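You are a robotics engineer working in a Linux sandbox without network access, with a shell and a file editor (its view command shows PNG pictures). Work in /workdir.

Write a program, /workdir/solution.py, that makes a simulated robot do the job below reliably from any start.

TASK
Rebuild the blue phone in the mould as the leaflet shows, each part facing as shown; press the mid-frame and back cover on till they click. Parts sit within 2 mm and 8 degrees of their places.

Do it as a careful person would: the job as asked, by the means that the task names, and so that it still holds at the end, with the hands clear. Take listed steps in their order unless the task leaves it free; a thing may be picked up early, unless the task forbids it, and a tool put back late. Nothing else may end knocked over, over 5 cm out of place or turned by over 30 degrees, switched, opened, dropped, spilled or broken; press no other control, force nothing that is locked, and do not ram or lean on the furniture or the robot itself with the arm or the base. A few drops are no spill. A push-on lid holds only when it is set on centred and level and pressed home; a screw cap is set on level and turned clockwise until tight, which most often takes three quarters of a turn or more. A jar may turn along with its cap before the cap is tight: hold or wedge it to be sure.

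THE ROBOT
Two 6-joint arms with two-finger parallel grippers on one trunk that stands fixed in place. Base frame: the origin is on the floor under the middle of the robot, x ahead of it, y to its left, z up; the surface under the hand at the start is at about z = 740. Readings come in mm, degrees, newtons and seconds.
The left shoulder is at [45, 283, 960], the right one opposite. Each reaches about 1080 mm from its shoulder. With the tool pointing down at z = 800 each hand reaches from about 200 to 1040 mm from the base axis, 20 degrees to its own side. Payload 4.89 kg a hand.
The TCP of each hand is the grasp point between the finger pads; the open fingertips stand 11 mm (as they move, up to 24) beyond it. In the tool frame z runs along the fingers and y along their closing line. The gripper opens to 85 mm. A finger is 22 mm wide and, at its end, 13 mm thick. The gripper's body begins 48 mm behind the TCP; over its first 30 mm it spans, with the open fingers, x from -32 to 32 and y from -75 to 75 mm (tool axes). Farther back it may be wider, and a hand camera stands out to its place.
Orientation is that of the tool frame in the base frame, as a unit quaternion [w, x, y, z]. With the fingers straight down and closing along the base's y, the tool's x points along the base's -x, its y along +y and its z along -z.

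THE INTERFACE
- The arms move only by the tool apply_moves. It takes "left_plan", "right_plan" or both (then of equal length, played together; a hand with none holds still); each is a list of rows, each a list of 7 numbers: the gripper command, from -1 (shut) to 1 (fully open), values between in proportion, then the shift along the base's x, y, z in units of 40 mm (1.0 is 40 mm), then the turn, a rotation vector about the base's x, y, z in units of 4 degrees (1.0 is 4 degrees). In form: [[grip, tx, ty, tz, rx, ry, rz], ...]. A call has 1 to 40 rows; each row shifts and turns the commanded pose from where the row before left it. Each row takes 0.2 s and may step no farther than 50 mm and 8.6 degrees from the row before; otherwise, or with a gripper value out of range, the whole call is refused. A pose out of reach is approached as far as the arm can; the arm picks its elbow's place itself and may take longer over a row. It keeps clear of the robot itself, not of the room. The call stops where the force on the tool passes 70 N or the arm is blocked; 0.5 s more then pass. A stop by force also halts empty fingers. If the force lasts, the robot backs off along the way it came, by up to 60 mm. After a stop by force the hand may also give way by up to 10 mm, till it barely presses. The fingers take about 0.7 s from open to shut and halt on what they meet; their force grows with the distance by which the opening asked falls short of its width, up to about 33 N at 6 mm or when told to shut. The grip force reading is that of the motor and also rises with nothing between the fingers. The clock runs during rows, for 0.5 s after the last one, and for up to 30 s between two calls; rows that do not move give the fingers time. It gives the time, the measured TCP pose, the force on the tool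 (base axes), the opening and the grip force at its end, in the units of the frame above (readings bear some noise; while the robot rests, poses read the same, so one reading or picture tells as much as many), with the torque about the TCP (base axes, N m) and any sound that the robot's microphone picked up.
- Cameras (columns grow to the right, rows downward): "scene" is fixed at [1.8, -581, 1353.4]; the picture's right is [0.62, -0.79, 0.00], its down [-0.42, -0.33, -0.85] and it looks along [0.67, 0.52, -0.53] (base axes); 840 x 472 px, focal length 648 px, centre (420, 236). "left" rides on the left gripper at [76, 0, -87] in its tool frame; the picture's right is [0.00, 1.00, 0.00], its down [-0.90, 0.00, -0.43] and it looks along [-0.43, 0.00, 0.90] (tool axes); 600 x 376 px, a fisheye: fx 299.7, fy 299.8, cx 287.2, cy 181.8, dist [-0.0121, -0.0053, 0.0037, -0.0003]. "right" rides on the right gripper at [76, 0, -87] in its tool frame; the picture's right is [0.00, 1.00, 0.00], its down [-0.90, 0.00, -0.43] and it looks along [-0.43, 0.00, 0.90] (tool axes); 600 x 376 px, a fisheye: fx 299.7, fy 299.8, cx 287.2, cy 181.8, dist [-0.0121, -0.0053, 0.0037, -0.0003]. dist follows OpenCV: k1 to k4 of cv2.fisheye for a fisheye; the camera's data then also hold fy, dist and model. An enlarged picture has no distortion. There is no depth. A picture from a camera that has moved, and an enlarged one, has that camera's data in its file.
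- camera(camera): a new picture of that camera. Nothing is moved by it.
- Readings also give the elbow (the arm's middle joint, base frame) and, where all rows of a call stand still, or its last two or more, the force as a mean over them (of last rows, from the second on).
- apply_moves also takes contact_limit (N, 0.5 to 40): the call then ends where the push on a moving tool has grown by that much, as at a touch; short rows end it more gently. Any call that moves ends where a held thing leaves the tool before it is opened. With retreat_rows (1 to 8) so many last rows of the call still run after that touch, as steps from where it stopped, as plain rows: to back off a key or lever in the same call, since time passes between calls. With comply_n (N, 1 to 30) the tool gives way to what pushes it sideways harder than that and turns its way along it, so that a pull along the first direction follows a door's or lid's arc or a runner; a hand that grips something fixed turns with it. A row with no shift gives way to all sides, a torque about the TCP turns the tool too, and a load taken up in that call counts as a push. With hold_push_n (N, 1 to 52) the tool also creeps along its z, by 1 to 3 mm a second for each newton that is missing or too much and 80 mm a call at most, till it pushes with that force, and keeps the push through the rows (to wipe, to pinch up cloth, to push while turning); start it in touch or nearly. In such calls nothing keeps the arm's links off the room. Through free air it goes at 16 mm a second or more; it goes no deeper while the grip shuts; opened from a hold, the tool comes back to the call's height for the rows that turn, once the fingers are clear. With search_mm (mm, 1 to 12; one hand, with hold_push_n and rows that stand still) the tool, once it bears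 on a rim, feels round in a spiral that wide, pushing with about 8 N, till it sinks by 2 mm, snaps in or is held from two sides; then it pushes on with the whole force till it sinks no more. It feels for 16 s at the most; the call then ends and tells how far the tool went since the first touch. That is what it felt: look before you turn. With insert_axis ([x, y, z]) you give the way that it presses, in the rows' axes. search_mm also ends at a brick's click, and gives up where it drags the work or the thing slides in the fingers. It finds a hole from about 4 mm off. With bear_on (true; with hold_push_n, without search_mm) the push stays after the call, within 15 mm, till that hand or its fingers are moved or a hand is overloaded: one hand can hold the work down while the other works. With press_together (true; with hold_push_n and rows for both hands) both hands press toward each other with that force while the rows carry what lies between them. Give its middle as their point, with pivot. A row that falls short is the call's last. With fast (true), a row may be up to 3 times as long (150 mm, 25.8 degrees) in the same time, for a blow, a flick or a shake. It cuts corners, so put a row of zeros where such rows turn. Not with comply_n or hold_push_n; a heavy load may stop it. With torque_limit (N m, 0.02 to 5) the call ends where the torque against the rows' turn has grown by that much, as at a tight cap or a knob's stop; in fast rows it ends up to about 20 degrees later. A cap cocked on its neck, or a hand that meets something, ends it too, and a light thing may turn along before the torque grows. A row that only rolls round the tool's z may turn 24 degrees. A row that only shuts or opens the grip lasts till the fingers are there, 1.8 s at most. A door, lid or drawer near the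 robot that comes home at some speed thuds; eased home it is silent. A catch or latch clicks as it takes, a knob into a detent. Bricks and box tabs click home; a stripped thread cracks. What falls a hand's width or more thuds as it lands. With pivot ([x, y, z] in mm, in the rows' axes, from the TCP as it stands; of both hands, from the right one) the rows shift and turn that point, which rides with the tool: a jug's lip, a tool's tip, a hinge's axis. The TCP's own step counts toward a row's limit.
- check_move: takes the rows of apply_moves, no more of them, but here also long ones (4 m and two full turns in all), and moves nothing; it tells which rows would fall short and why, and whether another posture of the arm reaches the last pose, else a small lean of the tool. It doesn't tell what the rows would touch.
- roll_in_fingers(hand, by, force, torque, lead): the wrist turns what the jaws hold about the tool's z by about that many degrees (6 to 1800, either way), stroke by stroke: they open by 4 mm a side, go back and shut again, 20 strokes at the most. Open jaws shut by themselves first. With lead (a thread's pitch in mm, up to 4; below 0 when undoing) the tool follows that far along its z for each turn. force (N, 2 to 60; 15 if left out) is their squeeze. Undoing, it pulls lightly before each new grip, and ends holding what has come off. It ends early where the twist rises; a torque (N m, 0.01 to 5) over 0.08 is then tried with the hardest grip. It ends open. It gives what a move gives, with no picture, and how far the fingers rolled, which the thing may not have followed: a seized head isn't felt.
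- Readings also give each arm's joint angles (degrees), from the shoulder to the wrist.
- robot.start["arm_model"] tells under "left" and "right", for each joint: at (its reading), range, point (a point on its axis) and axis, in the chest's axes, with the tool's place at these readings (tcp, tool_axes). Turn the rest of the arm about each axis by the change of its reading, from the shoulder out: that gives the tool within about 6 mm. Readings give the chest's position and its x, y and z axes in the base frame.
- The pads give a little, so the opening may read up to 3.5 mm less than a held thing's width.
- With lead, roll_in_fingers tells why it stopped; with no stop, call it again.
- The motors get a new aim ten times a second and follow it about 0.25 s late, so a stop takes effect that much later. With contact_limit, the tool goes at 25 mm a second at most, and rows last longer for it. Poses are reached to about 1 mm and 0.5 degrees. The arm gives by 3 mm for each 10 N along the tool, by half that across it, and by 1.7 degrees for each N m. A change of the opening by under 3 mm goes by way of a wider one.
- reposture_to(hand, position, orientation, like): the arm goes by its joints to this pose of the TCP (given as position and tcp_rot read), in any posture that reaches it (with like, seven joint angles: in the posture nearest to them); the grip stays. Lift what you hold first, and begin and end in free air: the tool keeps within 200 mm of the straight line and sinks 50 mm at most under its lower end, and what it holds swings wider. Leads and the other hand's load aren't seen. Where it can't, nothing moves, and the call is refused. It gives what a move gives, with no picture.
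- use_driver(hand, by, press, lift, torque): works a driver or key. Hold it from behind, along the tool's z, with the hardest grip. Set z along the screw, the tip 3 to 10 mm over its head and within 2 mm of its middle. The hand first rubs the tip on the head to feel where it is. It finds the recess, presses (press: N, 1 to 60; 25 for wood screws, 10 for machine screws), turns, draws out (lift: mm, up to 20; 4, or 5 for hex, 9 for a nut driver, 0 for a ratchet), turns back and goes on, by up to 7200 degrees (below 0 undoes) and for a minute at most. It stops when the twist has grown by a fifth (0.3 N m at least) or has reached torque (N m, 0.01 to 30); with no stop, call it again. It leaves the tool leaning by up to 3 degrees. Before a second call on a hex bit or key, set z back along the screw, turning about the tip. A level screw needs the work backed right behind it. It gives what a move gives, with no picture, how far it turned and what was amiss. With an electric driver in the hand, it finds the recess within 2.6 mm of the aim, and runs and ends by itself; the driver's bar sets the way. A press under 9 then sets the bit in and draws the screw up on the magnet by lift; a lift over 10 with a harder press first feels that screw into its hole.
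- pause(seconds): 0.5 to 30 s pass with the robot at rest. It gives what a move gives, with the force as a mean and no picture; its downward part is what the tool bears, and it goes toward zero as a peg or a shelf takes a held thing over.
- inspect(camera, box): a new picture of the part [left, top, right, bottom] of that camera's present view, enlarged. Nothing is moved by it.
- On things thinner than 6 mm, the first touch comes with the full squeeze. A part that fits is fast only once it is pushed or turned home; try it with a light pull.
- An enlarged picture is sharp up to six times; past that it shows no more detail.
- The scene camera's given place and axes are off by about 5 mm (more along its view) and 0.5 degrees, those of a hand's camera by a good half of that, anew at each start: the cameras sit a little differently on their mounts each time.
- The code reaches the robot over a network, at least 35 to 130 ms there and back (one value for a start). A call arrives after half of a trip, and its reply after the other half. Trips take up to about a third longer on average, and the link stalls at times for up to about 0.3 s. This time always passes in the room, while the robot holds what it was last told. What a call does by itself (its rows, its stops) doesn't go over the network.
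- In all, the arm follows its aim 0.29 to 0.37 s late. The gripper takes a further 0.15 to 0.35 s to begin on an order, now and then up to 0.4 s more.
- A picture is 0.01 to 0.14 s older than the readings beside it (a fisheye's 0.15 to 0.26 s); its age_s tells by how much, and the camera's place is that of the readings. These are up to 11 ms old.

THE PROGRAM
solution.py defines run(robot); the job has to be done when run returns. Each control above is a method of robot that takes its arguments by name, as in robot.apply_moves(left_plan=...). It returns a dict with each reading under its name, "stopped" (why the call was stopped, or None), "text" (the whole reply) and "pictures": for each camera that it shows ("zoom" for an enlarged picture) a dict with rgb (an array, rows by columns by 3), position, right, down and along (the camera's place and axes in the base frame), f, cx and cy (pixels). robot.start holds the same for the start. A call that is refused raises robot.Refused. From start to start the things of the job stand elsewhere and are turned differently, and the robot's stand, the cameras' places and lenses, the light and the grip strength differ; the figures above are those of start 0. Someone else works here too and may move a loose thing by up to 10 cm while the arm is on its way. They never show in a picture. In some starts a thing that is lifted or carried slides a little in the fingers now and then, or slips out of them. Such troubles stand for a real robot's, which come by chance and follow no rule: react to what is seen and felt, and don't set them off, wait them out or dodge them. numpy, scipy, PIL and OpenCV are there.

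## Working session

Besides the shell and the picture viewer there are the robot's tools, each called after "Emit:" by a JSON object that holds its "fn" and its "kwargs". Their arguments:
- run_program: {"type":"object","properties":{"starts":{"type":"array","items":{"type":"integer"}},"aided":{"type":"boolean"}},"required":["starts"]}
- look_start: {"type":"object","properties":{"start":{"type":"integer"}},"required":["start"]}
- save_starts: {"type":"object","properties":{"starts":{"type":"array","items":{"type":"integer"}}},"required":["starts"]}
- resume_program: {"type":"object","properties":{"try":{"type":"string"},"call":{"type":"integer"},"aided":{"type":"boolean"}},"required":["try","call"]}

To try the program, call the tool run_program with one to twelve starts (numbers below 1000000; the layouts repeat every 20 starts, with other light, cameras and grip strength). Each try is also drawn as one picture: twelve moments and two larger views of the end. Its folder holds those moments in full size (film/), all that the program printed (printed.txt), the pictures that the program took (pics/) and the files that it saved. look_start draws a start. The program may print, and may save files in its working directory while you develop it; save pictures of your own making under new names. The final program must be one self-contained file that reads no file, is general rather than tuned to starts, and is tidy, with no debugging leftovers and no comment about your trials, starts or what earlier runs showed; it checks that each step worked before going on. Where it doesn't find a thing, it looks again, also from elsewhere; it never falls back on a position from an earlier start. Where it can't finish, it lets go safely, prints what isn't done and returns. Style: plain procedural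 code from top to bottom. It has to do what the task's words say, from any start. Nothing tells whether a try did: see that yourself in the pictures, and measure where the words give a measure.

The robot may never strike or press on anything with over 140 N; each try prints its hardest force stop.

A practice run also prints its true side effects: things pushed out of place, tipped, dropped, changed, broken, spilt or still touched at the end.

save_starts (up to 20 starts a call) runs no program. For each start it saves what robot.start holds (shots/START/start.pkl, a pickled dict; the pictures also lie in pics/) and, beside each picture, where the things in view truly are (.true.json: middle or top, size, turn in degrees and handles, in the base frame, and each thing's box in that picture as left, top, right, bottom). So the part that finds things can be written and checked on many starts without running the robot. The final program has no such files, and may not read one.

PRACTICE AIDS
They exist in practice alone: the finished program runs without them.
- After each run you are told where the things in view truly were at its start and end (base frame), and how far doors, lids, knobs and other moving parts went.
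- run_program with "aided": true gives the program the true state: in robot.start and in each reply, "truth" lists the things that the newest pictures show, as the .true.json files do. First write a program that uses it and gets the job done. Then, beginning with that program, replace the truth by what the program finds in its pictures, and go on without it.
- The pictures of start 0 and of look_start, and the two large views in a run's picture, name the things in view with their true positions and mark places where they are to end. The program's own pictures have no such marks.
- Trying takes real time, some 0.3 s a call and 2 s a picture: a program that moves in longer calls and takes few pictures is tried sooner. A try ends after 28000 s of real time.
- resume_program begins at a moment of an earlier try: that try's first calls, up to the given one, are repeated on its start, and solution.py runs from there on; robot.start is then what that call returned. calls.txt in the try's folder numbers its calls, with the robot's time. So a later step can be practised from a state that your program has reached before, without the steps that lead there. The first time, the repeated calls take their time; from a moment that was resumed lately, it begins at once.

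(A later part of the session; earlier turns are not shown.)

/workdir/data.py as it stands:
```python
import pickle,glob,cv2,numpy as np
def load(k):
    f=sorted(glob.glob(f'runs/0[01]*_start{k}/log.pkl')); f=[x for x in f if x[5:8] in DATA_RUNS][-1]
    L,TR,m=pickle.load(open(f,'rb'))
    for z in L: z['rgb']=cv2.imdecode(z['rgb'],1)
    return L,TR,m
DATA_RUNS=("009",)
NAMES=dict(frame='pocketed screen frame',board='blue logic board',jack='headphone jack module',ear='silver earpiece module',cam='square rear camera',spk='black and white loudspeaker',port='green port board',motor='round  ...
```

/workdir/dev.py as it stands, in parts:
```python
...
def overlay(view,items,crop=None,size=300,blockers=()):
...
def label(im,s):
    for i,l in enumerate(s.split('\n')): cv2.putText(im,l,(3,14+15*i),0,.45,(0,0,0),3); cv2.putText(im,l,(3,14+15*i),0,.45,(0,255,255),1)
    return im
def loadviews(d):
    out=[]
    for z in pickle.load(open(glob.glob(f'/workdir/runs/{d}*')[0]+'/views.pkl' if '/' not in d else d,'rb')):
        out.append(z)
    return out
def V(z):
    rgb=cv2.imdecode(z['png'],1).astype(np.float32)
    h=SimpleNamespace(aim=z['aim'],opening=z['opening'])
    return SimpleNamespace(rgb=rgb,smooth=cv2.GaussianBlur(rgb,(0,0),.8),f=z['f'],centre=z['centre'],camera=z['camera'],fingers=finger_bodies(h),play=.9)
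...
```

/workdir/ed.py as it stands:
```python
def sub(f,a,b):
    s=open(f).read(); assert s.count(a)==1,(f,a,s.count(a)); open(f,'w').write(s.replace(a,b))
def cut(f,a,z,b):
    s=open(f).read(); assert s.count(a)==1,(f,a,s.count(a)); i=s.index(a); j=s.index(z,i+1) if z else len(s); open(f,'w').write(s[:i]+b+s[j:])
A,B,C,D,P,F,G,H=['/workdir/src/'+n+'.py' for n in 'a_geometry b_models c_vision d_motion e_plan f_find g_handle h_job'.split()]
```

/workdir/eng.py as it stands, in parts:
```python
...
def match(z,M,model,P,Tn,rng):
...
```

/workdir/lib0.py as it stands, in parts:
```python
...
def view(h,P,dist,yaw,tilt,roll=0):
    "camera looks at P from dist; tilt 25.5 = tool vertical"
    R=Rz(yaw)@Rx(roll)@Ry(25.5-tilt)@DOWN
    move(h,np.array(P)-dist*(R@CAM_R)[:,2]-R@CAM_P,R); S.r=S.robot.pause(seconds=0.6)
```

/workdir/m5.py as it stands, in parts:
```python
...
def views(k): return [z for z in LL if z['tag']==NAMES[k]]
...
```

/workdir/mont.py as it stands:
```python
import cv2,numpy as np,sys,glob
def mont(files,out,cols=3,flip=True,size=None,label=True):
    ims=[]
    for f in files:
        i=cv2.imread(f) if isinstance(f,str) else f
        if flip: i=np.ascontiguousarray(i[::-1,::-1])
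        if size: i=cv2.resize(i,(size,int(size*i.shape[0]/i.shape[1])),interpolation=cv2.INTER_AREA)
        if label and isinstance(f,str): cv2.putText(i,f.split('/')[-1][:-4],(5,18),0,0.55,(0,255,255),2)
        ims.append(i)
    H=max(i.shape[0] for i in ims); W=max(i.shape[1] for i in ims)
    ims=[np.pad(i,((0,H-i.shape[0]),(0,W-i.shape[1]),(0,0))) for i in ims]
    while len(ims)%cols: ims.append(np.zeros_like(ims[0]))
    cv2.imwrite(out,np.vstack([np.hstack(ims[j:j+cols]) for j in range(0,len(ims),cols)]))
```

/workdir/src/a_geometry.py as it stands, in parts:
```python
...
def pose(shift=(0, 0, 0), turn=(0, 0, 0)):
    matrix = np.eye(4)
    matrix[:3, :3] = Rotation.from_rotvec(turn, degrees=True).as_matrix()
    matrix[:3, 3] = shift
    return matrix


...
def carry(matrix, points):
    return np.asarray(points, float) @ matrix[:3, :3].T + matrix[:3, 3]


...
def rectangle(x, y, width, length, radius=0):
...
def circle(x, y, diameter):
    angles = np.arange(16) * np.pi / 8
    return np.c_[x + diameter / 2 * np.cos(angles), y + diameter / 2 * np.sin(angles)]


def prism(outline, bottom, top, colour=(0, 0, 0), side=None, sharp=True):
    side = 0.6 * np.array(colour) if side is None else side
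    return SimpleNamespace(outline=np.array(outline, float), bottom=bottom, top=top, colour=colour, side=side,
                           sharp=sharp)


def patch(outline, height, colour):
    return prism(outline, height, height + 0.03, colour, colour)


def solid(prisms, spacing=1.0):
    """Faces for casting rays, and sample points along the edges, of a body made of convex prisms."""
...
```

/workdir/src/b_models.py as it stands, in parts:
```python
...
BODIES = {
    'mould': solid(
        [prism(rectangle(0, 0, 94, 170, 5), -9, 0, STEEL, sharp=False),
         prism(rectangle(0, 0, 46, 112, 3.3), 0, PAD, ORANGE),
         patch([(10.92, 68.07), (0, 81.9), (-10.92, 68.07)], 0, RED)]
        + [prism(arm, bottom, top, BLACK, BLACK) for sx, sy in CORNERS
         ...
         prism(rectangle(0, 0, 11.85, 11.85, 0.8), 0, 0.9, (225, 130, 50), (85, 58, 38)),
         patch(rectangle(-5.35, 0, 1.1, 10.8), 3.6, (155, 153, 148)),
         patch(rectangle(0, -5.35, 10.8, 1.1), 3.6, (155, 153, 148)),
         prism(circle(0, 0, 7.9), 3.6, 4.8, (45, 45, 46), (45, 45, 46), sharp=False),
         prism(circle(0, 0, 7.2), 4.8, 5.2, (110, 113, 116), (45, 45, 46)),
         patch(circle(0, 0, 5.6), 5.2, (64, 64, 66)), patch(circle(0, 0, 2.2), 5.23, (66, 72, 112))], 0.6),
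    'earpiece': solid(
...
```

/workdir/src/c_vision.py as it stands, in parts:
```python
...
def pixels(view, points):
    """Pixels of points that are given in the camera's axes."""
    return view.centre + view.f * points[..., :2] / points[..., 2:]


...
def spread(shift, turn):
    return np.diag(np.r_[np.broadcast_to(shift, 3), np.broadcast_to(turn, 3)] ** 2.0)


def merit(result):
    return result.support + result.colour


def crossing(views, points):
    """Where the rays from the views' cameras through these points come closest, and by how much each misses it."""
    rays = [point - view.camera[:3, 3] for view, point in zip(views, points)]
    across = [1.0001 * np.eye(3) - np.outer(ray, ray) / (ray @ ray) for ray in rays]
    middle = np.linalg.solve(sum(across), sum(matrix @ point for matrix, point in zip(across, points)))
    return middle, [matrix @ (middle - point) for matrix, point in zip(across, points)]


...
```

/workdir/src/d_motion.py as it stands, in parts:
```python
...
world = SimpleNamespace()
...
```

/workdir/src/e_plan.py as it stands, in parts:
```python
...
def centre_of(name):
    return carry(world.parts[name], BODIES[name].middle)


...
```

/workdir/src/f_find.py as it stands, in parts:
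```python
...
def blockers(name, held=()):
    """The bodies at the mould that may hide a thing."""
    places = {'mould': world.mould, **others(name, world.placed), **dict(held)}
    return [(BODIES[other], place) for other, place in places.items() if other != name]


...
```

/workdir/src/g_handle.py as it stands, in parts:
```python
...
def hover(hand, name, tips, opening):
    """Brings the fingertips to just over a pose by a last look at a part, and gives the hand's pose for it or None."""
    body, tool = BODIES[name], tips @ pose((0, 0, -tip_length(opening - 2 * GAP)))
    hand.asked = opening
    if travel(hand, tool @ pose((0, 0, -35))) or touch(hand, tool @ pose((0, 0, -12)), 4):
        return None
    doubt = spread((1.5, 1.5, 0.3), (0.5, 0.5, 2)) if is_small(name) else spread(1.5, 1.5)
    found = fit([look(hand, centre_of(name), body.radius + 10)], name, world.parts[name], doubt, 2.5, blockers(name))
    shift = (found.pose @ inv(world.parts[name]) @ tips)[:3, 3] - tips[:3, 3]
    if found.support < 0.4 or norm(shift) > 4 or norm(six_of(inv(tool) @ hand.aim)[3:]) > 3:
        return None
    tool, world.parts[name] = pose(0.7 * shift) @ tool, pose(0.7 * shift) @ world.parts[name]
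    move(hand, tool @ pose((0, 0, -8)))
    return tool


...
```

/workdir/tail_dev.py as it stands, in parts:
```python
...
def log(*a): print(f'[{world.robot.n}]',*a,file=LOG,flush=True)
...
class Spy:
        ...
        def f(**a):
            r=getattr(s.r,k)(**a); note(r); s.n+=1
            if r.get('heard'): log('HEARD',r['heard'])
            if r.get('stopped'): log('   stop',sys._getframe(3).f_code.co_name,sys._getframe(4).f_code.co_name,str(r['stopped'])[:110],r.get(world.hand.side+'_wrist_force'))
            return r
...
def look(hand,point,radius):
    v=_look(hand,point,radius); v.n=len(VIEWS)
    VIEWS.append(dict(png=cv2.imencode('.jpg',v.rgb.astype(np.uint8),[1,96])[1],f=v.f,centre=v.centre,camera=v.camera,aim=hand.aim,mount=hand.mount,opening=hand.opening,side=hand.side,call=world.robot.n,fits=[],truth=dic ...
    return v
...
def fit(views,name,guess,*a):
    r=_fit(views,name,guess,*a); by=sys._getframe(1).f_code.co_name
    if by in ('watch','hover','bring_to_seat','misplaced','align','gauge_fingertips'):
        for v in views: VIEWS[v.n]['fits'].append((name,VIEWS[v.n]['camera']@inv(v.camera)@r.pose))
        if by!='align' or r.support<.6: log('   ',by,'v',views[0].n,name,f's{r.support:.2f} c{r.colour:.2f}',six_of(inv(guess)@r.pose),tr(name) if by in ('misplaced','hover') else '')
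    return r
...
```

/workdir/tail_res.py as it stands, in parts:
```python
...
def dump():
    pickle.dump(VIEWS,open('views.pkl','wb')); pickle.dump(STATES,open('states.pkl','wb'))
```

Emit:
{"fn": "run_program", "kwargs": {"starts": [15,16,18], "aided": true}}

```text
start 15: the program ran to its end; ended at 1111 s after 518 calls; force stops 0; side effects: none; picture: runs/028_start15/film.png
truly, at the start (base frame, mm): pocketed screen frame middle [515.0, 55.0, 754.0], turned 155.0 degrees; blue logic board middle [574.0, -342.0, 742.0], turned 147.0 degrees; headphone jack module middle [575.0, 172.0, 745.0], turned 99.0 degrees; silver earpiece module middle [649.0, -333.0, 742.0], turned 3.0 degrees; square rear camera middle [576.0, -148.0, 746.0], turned 68.0 degrees; black and white loudspeaker middle [526.0, -117.0, 742.0], turned -83.0 degrees; green port board middle [541.0, -259.0, 745.0], turned 35.0 degrees; round vibration motor middle [684.0, -236.0, 742.0], turned 85.0 degrees; yellow-banded battery middle [437.0, 202.0, 751.0], turned 111.0 degrees; small mid-frame middle [423.0, -128.0, 748.0], turned -57.0 degrees; blue back cover middle [656.0, 34.0, 752.0], turned 144.0 degrees; orange narrow plug middle [477.0, 368.0, 743.0], turned -90.0 degrees; leaflet middle [842.0, -56.0, 873.0], turned -91.0 degrees; orange wide plug middle [477.0, 432.0, 744.0], turned -90.0 degrees; orange test lead middle [371.0, 400.0, 742.0]; label feeder middle [461.0, -490.0, 777.0], turned -90.0 degrees
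truly, at the end (base frame, mm): pocketed screen frame middle [540.0, -50.0, 759.0], turned -90.0 degrees; blue logic board middle [568.0, -50.0, 761.0], turned -90.0 degrees; headphone jack module middle [590.0, -30.0, 761.0], turned -90.0 degrees; silver earpiece module middle [592.0, -51.0, 761.0], turned 90.0 degrees; square rear camera middle [590.0, -69.0, 762.0], turned -89.0 degrees; black and white loudspeaker middle [493.0, -33.0, 761.0], turned -91.0 degrees; green port board middle [493.0, -53.0, 761.0], turned -90.0 degrees; round vibration motor middle [490.0, -70.0, 761.0], turned 106.0 degrees; yellow-banded battery middle [528.0, -50.0, 761.0], turned -90.0 degrees; small mid-frame middle [540.0, -50.0, 762.0], turned -90.0 degrees; blue back cover middle [540.0, -50.0, 763.0], turned -90.0 degrees; label middle [421.0, -490.0, 815.0], turned -90.0 degrees; label feeder middle [461.0, -490.0, 777.0], turned -90.0 degrees; mailer left inner wall middle [395.0, -618.0, 741.0], turned to 0.0 degrees (shut 90.0, open 0.0); mailer left wall top middle [395.0, -650.0, 741.0], turned to 0.0 degrees (shut 90.0, open 0.0); white narrow plug middle [477.0, 498.0, 743.0], turned -90.0 degrees
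truly, parts that move: mailer left inner wall turns from 90 (shut) to 0 (open) degrees: 0 at the start, 0 to 0 on the way, 0 at the end; mailer left wall top turns from 90 (shut) to 0 (open) degrees: 0 at the start, 0 to 0 on the way, 0 at the end; mailer left back ear turns from 90 (shut) to 0 (open) degrees: 0 at the start, 0 to 0 on the way, 0 at the end
The phone is rebuilt.
calls 518 views 189 cpu 267

start 16: the program ran to its end; ended at 1022 s after 498 calls; force stops 0; side effects: none; picture: runs/028_start16/film.png
truly, at the start (base frame, mm): pocketed screen frame middle [381.0, 26.0, 750.0], turned -34.0 degrees; blue logic board middle [581.0, -94.0, 748.0], turned -114.0 degrees; headphone jack module middle [529.0, -212.0, 745.0], turned 104.0 degrees; silver earpiece module middle [637.0, -166.0, 742.0], turned 0.0 degrees; square rear camera middle [562.0, -340.0, 743.0], turned 178.0 degrees; black and white loudspeaker middle [486.0, -4.0, 751.0], turned -141.0 degrees; green port board middle [629.0, 0.0, 742.0], turned 30.0 degrees; round vibration motor middle [637.0, -118.0, 742.0], turned 109.0 degrees; yellow-banded battery middle [567.0, 132.0, 750.0], turned 140.0 degrees; small mid-frame middle [450.0, 237.0, 745.0], turned 65.0 degrees; blue back cover middle [415.0, -159.0, 750.0], turned 29.0 degrees; label middle [371.0, -490.0, 815.0], turned -90.0 degrees; label feeder middle [411.0, -490.0, 777.0], turned -90.0 degrees; leaflet middle [768.0, -103.0, 873.0], turned -87.0 degrees; orange narrow plug middle [427.0, 368.0, 743.0], turned -90.0 degrees; orange wide plug middle [427.0, 432.0, 744.0], turned -90.0 degrees
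truly, at the end (base frame, mm): pocketed screen frame middle [490.0, -50.0, 759.0], turned -90.0 degrees; blue logic board middle [518.0, -50.0, 761.0], turned -90.0 degrees; headphone jack module middle [540.0, -30.0, 761.0], turned -90.0 degrees; silver earpiece module middle [542.0, -49.0, 761.0], turned 91.0 degrees; square rear camera middle [540.0, -68.0, 762.0], turned -90.0 degrees; black and white loudspeaker middle [443.0, -32.0, 761.0], turned 89.0 degrees; green port board middle [443.0, -52.0, 761.0], turned -90.0 degrees; round vibration motor middle [440.0, -70.0, 761.0], turned 129.0 degrees; yellow-banded battery middle [478.0, -49.0, 761.0], turned -90.0 degrees; small mid-frame middle [490.0, -50.0, 762.0], turned -90.0 degrees; blue back cover middle [490.0, -50.0, 763.0], turned -90.0 degrees; label middle [371.0, -490.0, 815.0], turned -90.0 degrees; label feeder middle [411.0, -490.0, 777.0], turned -90.0 degrees; mailer left back ear middle [429.0, -690.0, 741.0], turned to 0.0 degrees (shut 90.0, open 0.0); white narrow plug middle [427.0, 498.0, 743.0], turned -90.0 degrees; mailer left inner wall middle [345.0, -618.0, 741.0], turned to 0.0 degrees (shut 90.0, open 0.0)
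truly, parts that move: mailer left back ear turns from 90 (shut) to 0 (open) degrees: 0 at the start, 0 to 0 on the way, 0 at the end; mailer left inner wall turns from 90 (shut) to 0 (open) degrees: 0 at the start, 0 to 0 on the way, 0 at the end; mailer left wall top turns from 90 (shut) to 0 (open) degrees: 0 at the start, 0 to 0 on the way, 0 at the end; mailer left lid wing turns from 90 (shut) to 0 (open) degrees: 0 at the start, 0 to 0 on the way, 0 at the end
The phone is rebuilt.
calls 498 views 188 cpu 227

start 18: the program ran to its end; ended at 894 s after 388 calls; force stops 0; side effects: none; picture: runs/028_start18/film.png
truly, at the start (base frame, mm): pocketed screen frame middle [370.0, 86.0, 751.0], turned -131.0 degrees; blue logic board middle [506.0, -141.0, 745.0], turned 123.0 degrees; headphone jack module middle [498.0, -295.0, 742.0], turned -144.0 degrees; silver earpiece module middle [474.0, 110.0, 745.0], turned 158.0 degrees; square rear camera middle [642.0, 39.0, 743.0], turned 11.0 degrees; black and white loudspeaker middle [370.0, -104.0, 742.0], turned -37.0 degrees; green port board middle [617.0, -110.0, 742.0], turned -158.0 degrees; round vibration motor middle [404.0, -134.0, 745.0], turned 53.0 degrees; yellow-banded battery middle [551.0, 315.0, 742.0], turned 63.0 degrees; small mid-frame middle [394.0, 305.0, 743.0], turned -95.0 degrees; blue back cover middle [582.0, 171.0, 752.0], turned 146.0 degrees; orange narrow plug middle [427.0, 418.0, 743.0], turned -90.0 degrees; leaflet middle [786.0, -48.0, 873.0], turned -86.0 degrees; label middle [371.0, -440.0, 815.0], turned -90.0 degrees; orange wide plug middle [427.0, 482.0, 744.0], turned -90.0 degrees; label feeder middle [411.0, -440.0, 777.0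], turned -90.0 degrees
truly, at the end (base frame, mm): pocketed screen frame middle [490.0, 0.0, 759.0], turned -90.0 degrees; blue logic board middle [518.0, 0.0, 761.0], turned -90.0 degrees; headphone jack module middle [539.0, 20.0, 761.0], turned -91.0 degrees; silver earpiece module middle [542.0, 0.0, 761.0], turned -90.0 degrees; square rear camera middle [540.0, -18.0, 762.0], turned -91.0 degrees; black and white loudspeaker middle [442.0, 17.0, 761.0], turned 90.0 degrees; green port board middle [443.0, -2.0, 761.0], turned -90.0 degrees; round vibration motor middle [439.0, -20.0, 761.0], turned 52.0 degrees; yellow-banded battery middle [478.0, 0.0, 761.0], turned -90.0 degrees; small mid-frame middle [490.0, 0.0, 762.0], turned -90.0 degrees; blue back cover middle [490.0, 0.0, 763.0], turned -90.0 degrees; label middle [371.0, -440.0, 815.0], turned -90.0 degrees; white narrow plug middle [427.0, 548.0, 743.0], turned -90.0 degrees; mailer left back ear middle [429.0, -640.0, 741.0], turned to 0.0 degrees (shut 90.0, open 0.0); label feeder middle [411.0, -440.0, 777.0], turned -90.0 degrees; mailer left lid wing middle [515.0, -652.0, 741.0], turned to 0.0 degrees (shut 90.0, open 0.0)
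truly, parts that move: mailer left back ear turns from 90 (shut) to 0 (open) degrees: 0 at the start, 0 to 0 on the way, 0 at the end; mailer left lid wing turns from 90 (shut) to 0 (open) degrees: 0 at the start, 0 to 0 on the way, 0 at the end; mailer left wall top turns from 90 (shut) to 0 (open) degrees: 0 at the start, 0 to 0 on the way, 0 at the end; mailer left inner wall turns from 90 (shut) to 0 (open) degrees: 0 at the start, 0 to 0 on the way, 0 at the end
The phone is rebuilt.
calls 388 views 146 cpu 212
```

```bash
cd /workdir; cat summ.py; python summ.py 028 | cut -c1-260
```

```text
import sys,glob,re
for d in sorted(glob.glob(f'/workdir/runs/{sys.argv[1]}*'),key=lambda d:int(d.split('start')[-1])):
    try: L=open(d+'/log.txt').read().split('\n')
    except Exception: print(d,'no log'); continue
    out=[]; cur=None; n=0
    for l in L:
        m=re.match(r'\[(\d+)\] (.*)',l)
        if not m: continue
        c,t=m.group(1),m.group(2).strip()
        if t.startswith('==== move_part'):
            w=t.split(); nm=' '.join(w[2:-3]); out.append(f'| {nm.split()[0][:5]}'+('' if w[-3]=='True' else '(aside)')); n=0
        elif t.startswith('choose_grasp'):
            if 'INDIRECT' in t and 'aside' not in out[-1]: out.append('ind')
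            if t.endswith('None'): out.append('NOGRASP')
        elif t.startswith('choose_nudge'): out.append('nudge'+('None' if t.endswith('None') else ''))
        elif t.startswith('drag_part'): out.append(f'DRAG@{c}')
        elif t.startswith('approach False'): out.append(f'APPR@{c}')
        elif t.startswith('pick') and ' None ' in t: out.append(f'MISS@{c}')
        elif t.startswith('pick') and 'False' in t: out.append('unk')
        elif t.startswith('dev bring'): n+=1
        elif t.startswith('bring_to_seat') and not t.startswith('bring_to_seat v'): out.append(f'{n}' if 'True True True' in t else f'BRING{n}@{c}')
        elif t.startswith('stop') and 'left the tool' in t: out.append(f'SLIP@{c}')
        elif t.startswith('stop') and 'changed by as much' not in t: out.append(f'STOP@{c}')
        elif t.startswith('stop bring'): out.append('c')
        elif t.startswith('misplaced [') and t!='misplaced []': out.append('?'+t[10:].replace("'",''))
        elif t.startswith('HEARD'): out.append(t[6:])
        elif t.startswith('press False'): out.append(f'NOCLICK@{c}')
        elif t.startswith('recognise v'):
            s=re.search(r' s([\d.]+) c(-?[\d.]+)',t)
            if not s or float(s.group(1))<.5 or float(s.group(1))+float(s.group(2))<1.15: out.append('~'+t.split()[3][:3])
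    p=open(d+'/printed.txt').read().strip().split('\n')
    print(d.split('/')[-1],' '.join(out),'=>',p[-2][:90] if len(p)>1 else '',p[-1][:80]); print()
028_start15 | scree(aside) | back(aside) | mid-f(aside) | scree 5 | logic SLIP@196 BRING0@196 | logic c 7 | camer BRING0@243 | camer 5 | earpi APPR@279 MISS@280 ~ear ~ear | earpi 5 | jack 2 | motor 5 | port 3 | speak APPR@387 MISS@388 | speak 2 | batte SLIP@42

028_start16 | back(aside) | speak(aside) unk | logic(aside) MISS@127 | logic(aside) | scree 3 | logic 4 | camer APPR@217 MISS@218 | camer BRING0@234 | camer 3 ?[camera] | earpi 6 ?[camera] | jack 5 ?[camera] | motor 7 | port 6 ?[camera] | speak c 6 ?[camera] |

028_start18 | scree(aside) | scree NOGRASP DRAG@128 | scree 2 | logic 4 | camer 2 | earpi 3 | jack 3 | motor 2 | port 2 | speak DRAG@280 | speak 2 | batte 3 | mid-f 9 snap | back 3 snap => The phone is rebuilt. calls 388 views 146 cpu 212
```

```bash
cd /workdir; python summ.py 028; sed -n '/^\[21[0-9]\]/,/^\[24[5-9]\]/p' runs/028_start16/log.txt | cut -c1-200; grep "misplaced.* camera" runs/028_start16/log.txt | cut -c1-170; sed -n '/^\[22[5-9]\]/,/^\[25[0-9]\]/p' runs/028_start15/log.txt | cut -c1-200
```

```text
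028_start15 | scree(aside) | back(aside) | mid-f(aside) | scree 5 | logic SLIP@196 BRING0@196 | logic c 7 | camer BRING0@243 | camer 5 | earpi APPR@279 MISS@280 ~ear ~ear | earpi 5 | jack 2 | motor 5 | port 3 | speak APPR@387 MISS@388 | speak 2 | batte SLIP@422 BRING0@422 | batte 6 | mid-f 3 snap | back NOGRASP DRAG@488 | back 3 snap => The phone is rebuilt. calls 518 views 189 cpu 267

028_start16 | back(aside) | speak(aside) unk | logic(aside) MISS@127 | logic(aside) | scree 3 | logic 4 | camer APPR@217 MISS@218 | camer BRING0@234 | camer 3 ?[camera] | earpi 6 ?[camera] | jack 5 ?[camera] | motor 7 | port 6 ?[camera] | speak c 6 ?[camera] | batte 2 | mid-f 3 snap | back c 7 snap => The phone is rebuilt. calls 498 views 188 cpu 227

028_start18 | scree(aside) | scree NOGRASP DRAG@128 | scree 2 | logic 4 | camer 2 | earpi 3 | jack 3 | motor 2 | port 2 | speak DRAG@280 | speak 2 | batte 3 | mid-f 9 snap | back 3 snap => The phone is rebuilt. calls 388 views 146 cpu 212

[213]     misplaced v 77 screen frame s0.89 c0.84 [-0.39 -0.1   0.57  0.06  0.27 -0.23] ([490.0, -50.0, 759.0], -90.0, 0)
[213]       dev misplaced screen frame side 0.48 h 0.38..0.77 [-0.43  0.15  0.57  0.06  0.27  0.03]
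[213]     misplaced v 77 logic board s0.84 c0.90 [-0.3  -0.52  0.04  1.73  0.22 -0.05] ([517.0, -50.0, 761.0], -90.0, 0)
[213]       dev misplaced logic board side 0.63 h -0.45..0.53 [-0.03 -0.43  0.04  1.73  0.22  0.18]
[213] misplaced []
[213] ==== move_part camera True clock 551.9
[214]       dev off_seat camera side 284.25 h -18.40..-18.40 [272.16  21.41 -18.4   -0.    -0.   -91.95]
[214] choose_grasp right camera ('width 11.9 pitch 0.0 slide -1.6 rise 0.0 bite 4.0 length 10.2 grounded 1.0 cramp 0.0 leaflet 0.0 flush 1.0 cost 3.2', 'direct', 'wrist -86 lean 0')
[216] touch short 0.0
[217]     hover v 79 camera s0.26 c-0.14 [ 1.52 -1.24  0.14  0.06  0.04  0.31] ([562.0, -340.0, 743.0], 178.0, 0)
[217] approach False
[218] pick camera None 16.85000000000025 16.2 0.0
[222]   recognise v 80 camera s0.74 c0.79 [ 560.62 -339.92  742.08] yaw 178.1 tilt 1.4 ([562.0, -340.0, 743.0], 178.0, 0)
[222] find camera [ 560.7  -339.91  742.63] yaw 178.4 tilt 0.0 ([562.0, -340.0, 743.0], 178.0, 0) cpu 193
[222] ==== move_part camera True clock 571.3
[222]       dev off_seat camera side 282.84 h -18.40..-18.40 [270.83  20.8  -18.4   -0.    -0.   -91.55]
[222] choose_grasp right camera ('width 11.9 pitch 0.0 slide 1.6 rise 0.0 bite 4.0 length 10.2 grounded 1.0 cramp 0.0 leaflet 0.0 flush 1.0 cost 4.1', 'direct', 'wrist 94 lean 0')
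[224] touch short 0.0
[225]     hover v 82 camera s0.69 c0.67 [-1.47  1.3  -0.03  0.54  0.28 -0.29] ([562.0, -340.0, 743.0], 178.0, 0)
[227]    stop touch g stopped in row 10 (right hand): the force on the tool changed by as much as was asked; the commanded pose now  [-0.4, -0.7, -0.2]
[227] touch short 1.8
[227] approach True
[229]     watch v 83 camera s0.66 c0.48 [-1.02 -0.58 -0.01  0.55 -0.02 -1.08] 
[231]     watch v 84 camera s0.66 c0.39 [-0.01 -0.07  0.   -0.04  0.05  0.59] 
[231] pick camera (np.True_, array([ 2.26, -1.02, -0.  ,  0.37,  0.42, 89.5 ])) 8.850000000000136 12.0 7.8
[233]     watch v 85 camera s0.65 c0.51 [ 0.03  1.16  0.    0.19 -0.01  0.06] 
[233]     bring_to_seat v 85 screen frame s0.80 c0.69 [-2.06 -1.36 -0.66 -0.01 -0.12  0.04] 
[234] bring_to_seat camera False False True height 32.4
[236]    stop touch g stopped in row 10 (right hand): the force on the tool changed by as much as was asked; the commanded pose now  [1.1, -0.9, -0.3]
[236] touch short 4.8
[236] lay_down camera [287.57  50.93  16.53] True
[242]   recognise v 86 camera s0.77 c0.80 [ 539.52 -340.15  742.3 ] yaw 0.7 tilt 1.0 ([540.0, -341.0, 743.0], 1.0, 0)
[242] find camera [ 539.53 -340.18  742.63] yaw 0.6 tilt 0.0 ([540.0, -341.0, 743.0], 1.0, 0) cpu 199
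[242] ==== move_part camera True clock 617.0
[242]       dev off_seat camera side 282.23 h -18.40..-18.40 [271.13  -0.37 -18.4    0.     0.    90.66]
[242] choose_grasp right camera ('width 11.9 pitch 0.0 slide -1.6 rise 0.0 bite 4.0 length 10.2 grounded 1.0 cramp 0.0 leaflet 0.0 flush 1.0 cost 3.2', 'direct', 'wrist 96 lean 0')
[244] touch short 0.0
[245]     hover v 88 camera s0.75 c0.63 [ 1.24  0.58  0.19 -0.31  0.36  0.15] ([540.0, -341.0, 743.0], 1.0, 0)
[263]     misplaced v 94 camera s0.72 c0.73 [-0.14  0.58  0.63  5.9  -0.73 -0.66] ([540.0, -68.0, 762.0], -89.0, 0)
[263]       dev misplaced camera side 0.68 h -0.06..1.30 [-0.22  0.53  0.63  5.9  -0.72 -0.62]
[267]     misplaced v 96 camera s0.71 c0.67 [-0.12  0.11  0.51  0.55 -1.04  0.56] ([540.0, -68.0, 762.0], -89.0, 0)
[267]       dev misplaced camera side 0.34 h 0.35..0.67 [-0.2   0.05  0.51  0.55 -1.04  0.6 ]
[294]     misplaced v 107 camera s0.69 c0.70 [ 0.51  0.57  0.73  6.86 -7.85 -2.34] ([540.0, -68.0, 762.0], -89.0, 0)
[294]       dev misplaced camera side 1.09 h -0.75..2.14 [ 0.48  0.58  0.73  6.86 -7.85 -2.35]
[298]     misplaced v 109 camera s0.72 c0.67 [-0.19  0.03  0.42  0.29 -0.79  0.64] ([540.0, -68.0, 762.0], -89.0, 0)
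[298]       dev misplaced camera side 0.34 h 0.31..0.52 [-0.22  0.04  0.42  0.29 -0.79  0.62]
[323]     misplaced v 119 camera s0.69 c0.72 [ 0.39  0.61  0.71  7.24 -7.31 -2.28] ([540.0, -68.0, 762.0], -89.0, 0)
[323]       dev misplaced camera side 1.05 h -0.75..2.11 [ 0.43  0.6   0.71  7.24 -7.31 -2.26]
[327]     misplaced v 121 camera s0.71 c0.67 [-0.26  0.05  0.41  0.49 -0.82  0.57] ([540.0, -68.0, 762.0], -89.0, 0)
[327]       dev misplaced camera side 0.35 h 0.28..0.53 [-0.22  0.04  0.41  0.49 -0.82  0.59]
[356]     misplaced v 133 camera s0.73 c0.75 [-0.28  0.25  0.42  0.45 -0.34  0.86] ([540.0, -68.0, 762.0], -89.0, 0)
[356]       dev misplaced camera side 0.39 h 0.35..0.50 [-0.27  0.02  0.42  0.45 -0.34  0.83]
[383]     misplaced v 144 camera s0.68 c0.73 [ 0.25  0.62  0.78  7.4  -5.34 -1.87] ([540.0, -68.0, 762.0], -89.0, 0)
[383]       dev misplaced camera side 0.91 h -0.51..2.02 [ 0.24  0.63  0.78  7.4  -5.34 -1.86]
[387]     misplaced v 146 camera s0.71 c0.67 [-0.2   0.02  0.48  0.39 -0.97  0.63] ([540.0, -68.0, 762.0], -89.0, 0)
[387]       dev misplaced camera side 0.35 h 0.34..0.61 [-0.21  0.04  0.48  0.39 -0.97  0.64]
[414]     misplaced v 157 camera s0.68 c0.70 [ 0.49  0.58  0.72  7.05 -7.86 -2.6 ] ([540.0, -68.0, 762.0], -89.0, 0)
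[414]       dev misplaced camera side 1.12 h -0.78..2.15 [ 0.47  0.58  0.72  7.05 -7.86 -2.62]
[418]     misplaced v 159 camera s0.72 c0.67 [-0.2   0.03  0.41  0.33 -0.77  0.64] ([540.0, -68.0, 762.0], -89.0, 0)
[418]       dev misplaced camera side 0.34 h 0.30..0.52 [-0.21  0.03  0.41  0.33 -0.77  0.62]
[438]     misplaced v 166 camera s0.77 c0.59 [-0.26  0.05  0.46  0.87 -0.77  0.94] ([540.0, -68.0, 762.0], -89.0, 0)
[438]       dev misplaced camera side 0.38 h 0.30..0.62 [-0.21  0.09  0.46  0.87 -0.77  0.94]
[225]     watch v 84 logic board s0.71 c0.66 [-0.03 -0.04  0.07 -0.6   0.3  -0.  ] 
[225]     bring_to_seat v 84 screen frame s0.82 c0.66 [ 0.09  0.38  1.37  0.17  0.05 -0.07] 
[225]       dev bring_to_seat logic board side 0.62 h -0.70..-0.26 [ 0.59  0.02 -0.48 -0.67  0.16 -0.04]
[225] bring_to_seat logic board True True True height 5.8
[231]     misplaced v 85 screen frame s0.89 c0.86 [-0.02  0.13  0.57  0.08 -0.06 -0.03] ([540.0, -50.0, 759.0], -90.0, 0)
[231]       dev misplaced screen frame side 0.45 h 0.46..0.69 [ 0.2  -0.33  0.57  0.08 -0.06  0.06]
[231]     misplaced v 85 logic board s0.75 c0.86 [-0.01  0.2   0.06  1.02 -0.35  0.48] ([567.0, -50.0, 761.0], -90.0, 0)
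[231]       dev misplaced logic board side 0.31 h -0.33..0.44 [-0.01  0.07  0.06  1.02 -0.35  0.5 ]
[231] misplaced []
[231] ==== move_part camera True clock 587.5
[231]       dev off_seat camera side 94.22 h -15.40..-15.40 [ 80.63 -14.51 -15.4    0.     0.   157.9 ]
[231] choose_grasp right camera ('width 11.9 pitch 0.0 slide -1.6 rise 0.0 bite 4.0 length 10.2 grounded 1.0 cramp 0.0 leaflet 0.0 flush 1.0 cost 3.5', 'direct', 'wrist 143 lean 0')
[233] touch short 0.0
[234]     hover v 87 camera s0.67 c0.30 [1.68 0.32 0.26 0.1  0.15 0.03] ([576.0, -149.0, 746.0], 68.0, 0)
[236]    stop touch g stopped in row 11 (right hand): the force on the tool changed by as much as was asked; the commanded pose now  [0.1, -0.2, 1.4]
[236] touch short 3.1
[236] approach True
[238]     watch v 88 camera s0.60 c0.22 [ 0.58  1.13  0.01  0.37 -0.05 -0.87] 
[240]     watch v 89 camera s0.61 c0.24 [ 0.01  0.04  0.    0.34 -0.05 -0.31] 
[240] pick camera (np.True_, array([ -0.4 ,  -0.62,   0.01,   0.48,  -0.63, -91.18])) 8.850000000000065 12.1 17.0
[242]     watch v 90 camera s0.44 c0.09 [ 0.06 -0.09  0.    0.01 -0.07  0.26] 
[242]     bring_to_seat v 90 screen frame s0.72 c0.14 [ 0.73  0.14  1.52  0.1   0.07 -0.28] 
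[243] bring_to_seat camera False False True height 31.7
[245]    stop touch g stopped in row 10 (right hand): the force on the tool changed by as much as was asked; the commanded pose now  [0.2, -0.6, 0.0]
[245] touch short 3.9
[245] lay_down camera [ 44.38 120.7   15.7 ] True
[251]   recognise v 91 camera s0.80 c0.76 [659.12 -93.   743.5 ] yaw -89.3 tilt 1.2 ([658.0, -93.0, 743.0], -89.0, 0)
```

```bash
cd /workdir; cat > t16.py <<'E'
from dev import *
ims=[]
for d,idx in (('028_start16',[79,82,83,85,107,108]),('028_start15',[87,88,90])):
    L=loadviews(d)
    for i in idx:
        z=L[i]; f=[x for x in z['fits'] if x[0]=='camera'][-1:]
        a=overlay(V(z),f,size=260); 
        v=V(z); seen=inv(v.camera)@f[0][1]; m=carry(seen,BODIES['camera'].middle); c=pixels(v,m); r=int(v.f*(BODIES['camera'].radius*1.3+3)/m[2])
        b=cv2.resize(cv2.getRectSubPix(v.rgb[...,::-1].astype(np.uint8).copy(),(2*r,2*r),(float(c[0]),float(c[1]))),(260,260),interpolation=cv2.INTER_CUBIC)
        ims+=[label(b,str(i)),a]
mont(ims,'v/a.png',6,flip=False)
E
python t16.py
```

```text
(no output)
```

View /workdir/v/a.png

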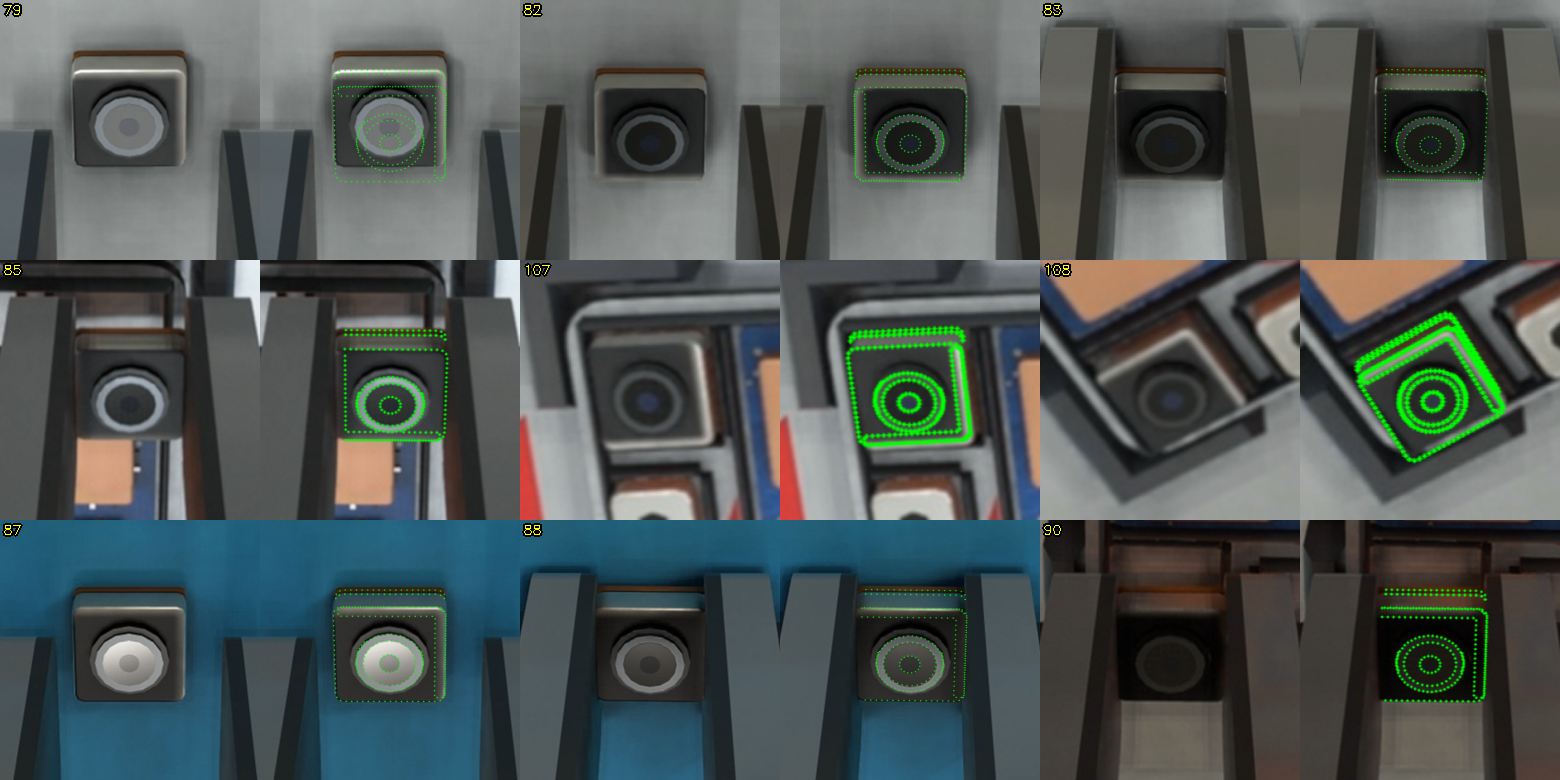

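```bash
cd /workdir; python - <<'E'
import glob,re,collections,numpy as np
D=collections.defaultdict(list)
for f in glob.glob('runs/02[238]*/log.txt'):
    for l in open(f):
        m=re.match(r'\[\d+\] +(watch|hover|misplaced|bring_to_seat|recognise) v \d+ (.*?) s([\d.]+) c(-?[\d.]+)',l)
        if m: D[m.group(2),m.group(1)].append(float(m.group(3)))
for k in sorted(D): print(k,len(D[k]),np.percentile(D[k],[0,3,10,50]).round(2))
E
ls runs | tail -30 | tr '\n' ' '; du -sh runs; df -h /workdir | tail -1
```

```text
('back cover', 'hover') 17 [0.29 0.45 0.63 0.75]
('back cover', 'misplaced') 11 [0.62 0.64 0.68 0.73]
('back cover', 'recognise') 25 [0.66 0.67 0.68 0.75]
('back cover', 'watch') 73 [0.57 0.6  0.65 0.73]
('battery', 'hover') 14 [0.76 0.76 0.76 0.84]
('battery', 'misplaced') 11 [0.85 0.86 0.87 0.91]
('battery', 'recognise') 17 [0.83 0.83 0.84 0.88]
('battery', 'watch') 83 [0.11 0.68 0.72 0.81]
('camera', 'hover') 24 [0.   0.18 0.39 0.74]
('camera', 'misplaced') 92 [0.66 0.68 0.69 0.73]
('camera', 'recognise') 28 [0.39 0.48 0.7  0.74]
('camera', 'watch') 101 [0.43 0.46 0.49 0.57]
('earpiece', 'hover') 19 [0.   0.02 0.55 0.83]
('earpiece', 'misplaced') 71 [0.9  0.9  0.92 0.96]
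('earpiece', 'recognise') 22 [0.21 0.29 0.73 0.8 ]
('earpiece', 'watch') 85 [0.09 0.58 0.64 0.73]
('jack', 'hover') 19 [0.   0.21 0.39 0.77]
('jack', 'misplaced') 65 [0.5  0.64 0.67 0.74]
('jack', 'recognise') 46 [0.   0.16 0.23 0.46]
('jack', 'watch') 77 [0.24 0.49 0.55 0.68]
('logic board', 'hover') 19 [0.36 0.39 0.6  0.74]
('logic board', 'misplaced') 97 [0.72 0.75 0.75 0.79]
('logic board', 'recognise') 20 [0.68 0.71 0.74 0.8 ]
('logic board', 'watch') 93 [0.42 0.51 0.63 0.73]
('mid-frame', 'hover') 13 [0.77 0.8  0.84 0.88]
('mid-frame', 'misplaced') 11 [0.7  0.72 0.75 0.77]
('mid-frame', 'recognise') 16 [0.79 0.8  0.83 0.9 ]
('mid-frame', 'watch') 70 [0.75 0.77 0.78 0.84]
('motor', 'hover') 35 [0.   0.13 0.27 0.76]
('motor', 'misplaced') 46 [0.86 0.87 0.88 0.92]
('motor', 'recognise') 65 [0.   0.   0.05 0.74]
('motor', 'watch') 81 [0.46 0.59 0.68 0.76]
('mould', 'bring_to_seat') 139 [0.46 0.67 0.79 0.9 ]
('mould', 'recognise') 126 [0.74 0.86 0.92 0.96]
('port board', 'hover') 14 [0.33 0.35 0.5  0.91]
('port board', 'misplaced') 33 [0.65 0.66 0.67 0.72]
('port board', 'recognise') 18 [0.73 0.74 0.81 0.88]
('port board', 'watch') 76 [0.57 0.6  0.62 0.73]
('screen frame', 'bring_to_seat') 418 [0.21 0.67 0.73 0.82]
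('screen frame', 'hover') 25 [0.56 0.56 0.81 0.93]
('screen frame', 'misplaced') 110 [0.69 0.73 0.79 0.87]
('screen frame', 'recognise') 29 [0.13 0.16 0.55 0.92]
('screen frame', 'watch') 96 [0.86 0.87 0.88 0.91]
('speaker', 'hover') 18 [0.16 0.49 0.81 0.88]
('speaker', 'misplaced') 22 [0.86 0.86 0.88 0.92]
('speaker', 'recognise') 21 [0.87 0.88 0.88 0.89]
('speaker', 'watch') 66 [0.64 0.67 0.74 0.82]
016_start3 016_start8 017_start19 018_start13 018_start19 018_start4 018_start5 018_start6 018_start7 019_start6 020_start6 021_start19 022_start10 022_start11 022_start12 022_start13 022_start6 022_start9 023_start14 023_start15 023_start16 023_start17 023_start18 024_start9 025_start9 026_start9 027_start9 028_start15 028_start16 028_start18 3.9G	runs
/dev/vda        252G  5.4G   76G   7% /
```

```bash
cd /workdir; cat > t17.py <<'E'
from dev import *
import os
def cam(strip_sharp,strip=(155,153,148),pupil=True,glass_sharp=True,barrel=False,side=(125,125,120),top=(68,68,70),w=1.1,ring=(110,113,116)):
    o=5.9-w/2
    P=[prism(rectangle(0, 0, 11.85, 11.85, 0.8), 0.9, 3.6, top, side),
         prism(rectangle(0, 0, 11.85, 11.85, 0.8), 0, 0.9, (225, 130, 50), (85, 58, 38)),
         prism(rectangle(-o, 0, w, 10.8), 3.6,3.63, strip,strip,strip_sharp),
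         prism(rectangle(0, -o, 10.8, w), 3.6,3.63, strip,strip,strip_sharp),
         prism(circle(0, 0, 7.9), 3.6, 4.8, (45, 45, 46), (45, 45, 46), sharp=barrel),
         prism(circle(0, 0, 7.2), 4.8, 5.2, ring, (45, 45, 46)),
         prism(circle(0, 0, 5.6), 5.2,5.23, (64, 64, 66),(64,64,66),glass_sharp), prism(circle(0, 0, 2.2), 5.23,5.26, (66, 72, 112),(66, 72, 112),pupil)]
    return solid(P,.6)
VAR={'old':cam(True),'soft':cam(False),'soft-nopupil':cam(False,pupil=False),'soft-dim-nopupil':cam(False,strip=(105,104,100),pupil=False),'soft-dim2':cam(False,strip=(115,114,110),pupil=False,side=(140,140,135))}
if not os.path.exists('camviews.pkl'):
    S=[]
    for d in sorted(glob.glob('runs/02[238]*')):
        L=pickle.load(open(d+'/views.pkl','rb'))
        for i,z in enumerate(L):
            f=[x for x in z['fits'] if x[0]=='camera']
            if f and z['by'] in('hover','pick','bring_to_seat'): S.append((d,i,z,f[-1][1]))
    pickle.dump(S,open('camviews.pkl','wb'))
S=pickle.load(open('camviews.pkl','rb')); print(len(S))
if __name__=='__main__':
  for k,b in VAR.items():
    BODIES['camera']=b; rng=np.random.default_rng(0); R={'hover':[],'watch':[]}
    for d,i,z,P in S:
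        v=V(z); hov=z['by']=='hover'
        doubt=spread((1.5,1.5,.3),(.5,.5,2)) if hov else spread((1.5,1.5,.02),(.3,.3,3))
        F=[fit([v],'camera',P@pose((*rng.uniform(-1.4,1.4,2),0),(0,0,rng.normal()*1.5)),doubt,2.5) for _ in range(4)]
        xy=np.array([(inv(P)@f.pose)[:2,3] for f in F]); best=max(F,key=lambda f:f.support)
        R['hover' if hov else 'watch']+=[(norm(q-(inv(P)@best.pose)[:2,3]),f.support,f.colour) for q,f in zip(xy,F)]
    for kk,r in R.items():
        r=np.array(r); print(k,kk,'bad',(r[:,0]>.35).mean().round(3),'support',np.percentile(r[:,1],[0,3,10,50]).round(2),'colour',np.percentile(r[:,2],[3,10,50]).round(2))
E
time python t17.py
```

```text
125
old hover bad 0.052 support [0.   0.12 0.6  0.77] colour [0.   0.39 0.6 ]
old watch bad 0.002 support [0.28 0.49 0.52 0.61] colour [0.13 0.18 0.28]
soft hover bad 0.052 support [0.   0.12 0.56 0.82] colour [0.   0.3  0.59]
soft watch bad 0.0 support [0.57 0.62 0.64 0.7 ] colour [0.14 0.18 0.28]
soft-nopupil hover bad 0.052 support [0.   0.12 0.59 0.87] colour [0.   0.3  0.59]
soft-nopupil watch bad 0.0 support [0.62 0.67 0.69 0.75] colour [0.14 0.18 0.28]
soft-dim-nopupil hover bad 0.052 support [0.   0.12 0.58 0.8 ] colour [0.   0.33 0.54]
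soft-dim-nopupil watch bad 0.0 support [0.6  0.63 0.64 0.69] colour [0.19 0.21 0.28]
soft-dim2 hover bad 0.052 support [0.   0.12 0.58 0.8 ] colour [0.   0.34 0.58]
soft-dim2 watch bad 0.0 support [0.6  0.62 0.64 0.69] colour [0.21 0.23 0.31]
real	1m27.534s
user	2m51.088s
sys	0m1.383s
```

```bash
cd /workdir; cat > t18.py <<'E'
from t17 import *
if not os.path.exists('campairs.pkl'):
    Q=[]
    for d in sorted(glob.glob('runs/0[12]*')):
        if not os.path.exists(d+'/views.pkl'): continue
        try: L=pickle.load(open(d+'/views.pkl','rb'))
        except Exception: continue
        i=0
        while i<len(L)-1:
            z=L[i]; f=[x for x in z['fits'] if x[0]=='camera']; t=z.get('truth',{}).get('square rear camera')
            if f and z['by']=='view_from' and t and t['tilt']<3 and 'camera' not in z.get('placed',[]) and norm(f[-1][1][:2,3]-t['centre'][:2])<4 and [x for x in L[i+1]['fits'] if x[0]=='camera']:
                Q.append((d,i,z,L[i+1],f[-1][1],t['yaw'])); i+=1
            i+=1
    pickle.dump(Q,open('campairs.pkl','wb'))
Q=pickle.load(open('campairs.pkl','rb')); print(len(Q))
for k,b in VAR.items():
    BODIES['camera']=b; R=[]
    for d,i,z,z2,P,yaw in Q:
        views=[V(z),V(z2)]; P=pose(P[:3,3],(0,0,yaw))
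        rs=[fit([v],'camera',P,spread(4,3),4) for v in views]; mids=[carry(r.pose,b.middle) for r in rs]; mid,miss=crossing(views,mids)
        ag=[SimpleNamespace(**{**vars(view), 'camera': pose(m.clip(-2.5, 2.5)) @ view.camera}) for view, m in zip(views, miss)]
        P=fit(ag,'camera',pose(mid-mids[0])@rs[0].pose,spread(2,10),1.5).pose
        F=[fit(ag,'camera',P@pose(turn=(0,0,s)),spread(2,10),1.5) for s in (0,90,180,270)]
        R.append((merit(F[0]),merit(F[0])-max(map(merit,F[1:])),F[0].colour-max(f.colour for f in F[1:])))
    R=np.array(R); print(k,'merit',np.percentile(R[:,0],[0,5,20,50]).round(2),'margin',np.percentile(R[:,1],[0,5,20,50]).round(3),'colour margin',np.percentile(R[:,2],[0,5,20,50]).round(3))
E
time python t18.py
```

```text
125Traceback (most recent call last):
  File "/workdir/t18.py", line 11, in <module>
    if f and z['by']=='view_from' and t and t['tilt']<3 and 'camera' not in z.get('placed',[]) and norm(f[-1][1][:2,3]-t['centre'][:2])<4 and [x for x in L[i+1]['fits'] if x[0]=='camera']:
             ~^^^^^^
KeyError: 'by'

real	0m1.024s
user	0m1.029s
sys	0m0.157s
```

```bash
cd /workdir; sed -i "s/z\['by'\]=='view_from'/z.get('by')=='view_from'/" t18.py; time python t18.py
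```

```text
125
56
old merit [0.98 1.34 1.38 1.48] margin [0.03 0.23 0.24 0.27] colour margin [0.08 0.17 0.19 0.2 ]
soft merit [1.21 1.4  1.45 1.56] margin [0.06 0.21 0.23 0.25] colour margin [0.12 0.17 0.19 0.2 ]
soft-nopupil merit [1.23 1.43 1.48 1.59] margin [0.06 0.21 0.24 0.26] colour margin [0.12 0.17 0.19 0.2 ]
soft-dim-nopupil merit [1.11 1.27 1.32 1.45] margin [0.04 0.09 0.11 0.12] colour margin [0.04 0.1  0.11 0.12]
soft-dim2 merit [1.12 1.3  1.34 1.47] margin [0.04 0.11 0.13 0.14] colour margin [0.04 0.11 0.13 0.14]
real	1m49.453s
user	3m33.959s
sys	0m1.048s
```

```bash
cd /workdir; python - <<'E'
from ed import *
sub(B,"""patch(rectangle(-5.35, 0, 1.1, 10.8), 3.6, (155, 153, 148)),
         patch(rectangle(0, -5.35, 10.8, 1.1), 3.6, (155, 153, 148)),""","""patch(rectangle(-5.35, 0, 1.1, 10.8), 3.6, (155, 153, 148), sharp=False),
         patch(rectangle(0, -5.35, 10.8, 1.1), 3.6, (155, 153, 148), sharp=False),""")
sub(B,"""patch(circle(0, 0, 5.6), 5.2, (64, 64, 66)), patch(circle(0, 0, 2.2), 5.23, (66, 72, 112))], 0.6),""","""patch(circle(0, 0, 5.6), 5.2, (64, 64, 66)), patch(circle(0, 0, 2.2), 5.23, (66, 72, 112), sharp=False)], 0.6),""")
sub(A,"""def patch(outline, height, colour):
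    return prism(outline, height, height + 0.03, colour, colour)""","""def patch(outline, height, colour, sharp=True):
    return prism(outline, height, height + 0.03, colour, colour, sharp)""")
sub(G,"""    found = fit([look(hand, centre_of(name), body.radius + 10)], name, world.parts[name], doubt, 2.5, blockers(name))
""","""    view = look(hand, centre_of(name), body.radius + 10)
    found = max((fit([view], name, world.parts[name], doubt, reach, blockers(name)) for reach in (2.5, 4.5)), key=merit)
""")
sub(G,"norm(shift) > 4 or","norm(shift) > 4.5 or")
E
cat > t16.py <<'E'
from dev import *
name=sys.argv[1]; S=[]
for d in sorted(glob.glob('runs/02[238]*')):
    L=pickle.load(open(d+'/views.pkl','rb'))
    for i,z in enumerate(L):
        f=[x for x in z['fits'] if x[0]==name]
        if f and z['by'] in('hover','pick','bring_to_seat'): S.append((d,i,z,f[-1][1]))
pickle.dump(S,open('partviews.pkl','wb'))
ims=[]
for d,i,z,P in S[::len(S)//12][:12]:
        f=[(name,P)]
        a=overlay(V(z),f,size=260); 
        v=V(z); seen=inv(v.camera)@f[0][1]; m=carry(seen,BODIES[name].middle); c=pixels(v,m); r=int(v.f*(BODIES[name].radius*1.3+3)/m[2])
        b=cv2.resize(cv2.getRectSubPix(v.rgb[...,::-1].astype(np.uint8).copy(),(2*r,2*r),(float(c[0]),float(c[1]))),(260,260),interpolation=cv2.INTER_CUBIC)
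        ims+=[label(b,d[5:]+' '+str(i)),a]
mont(ims,'v/a.png',6,flip=False)
E
python t16.py jack
```

```text
(no output)
```

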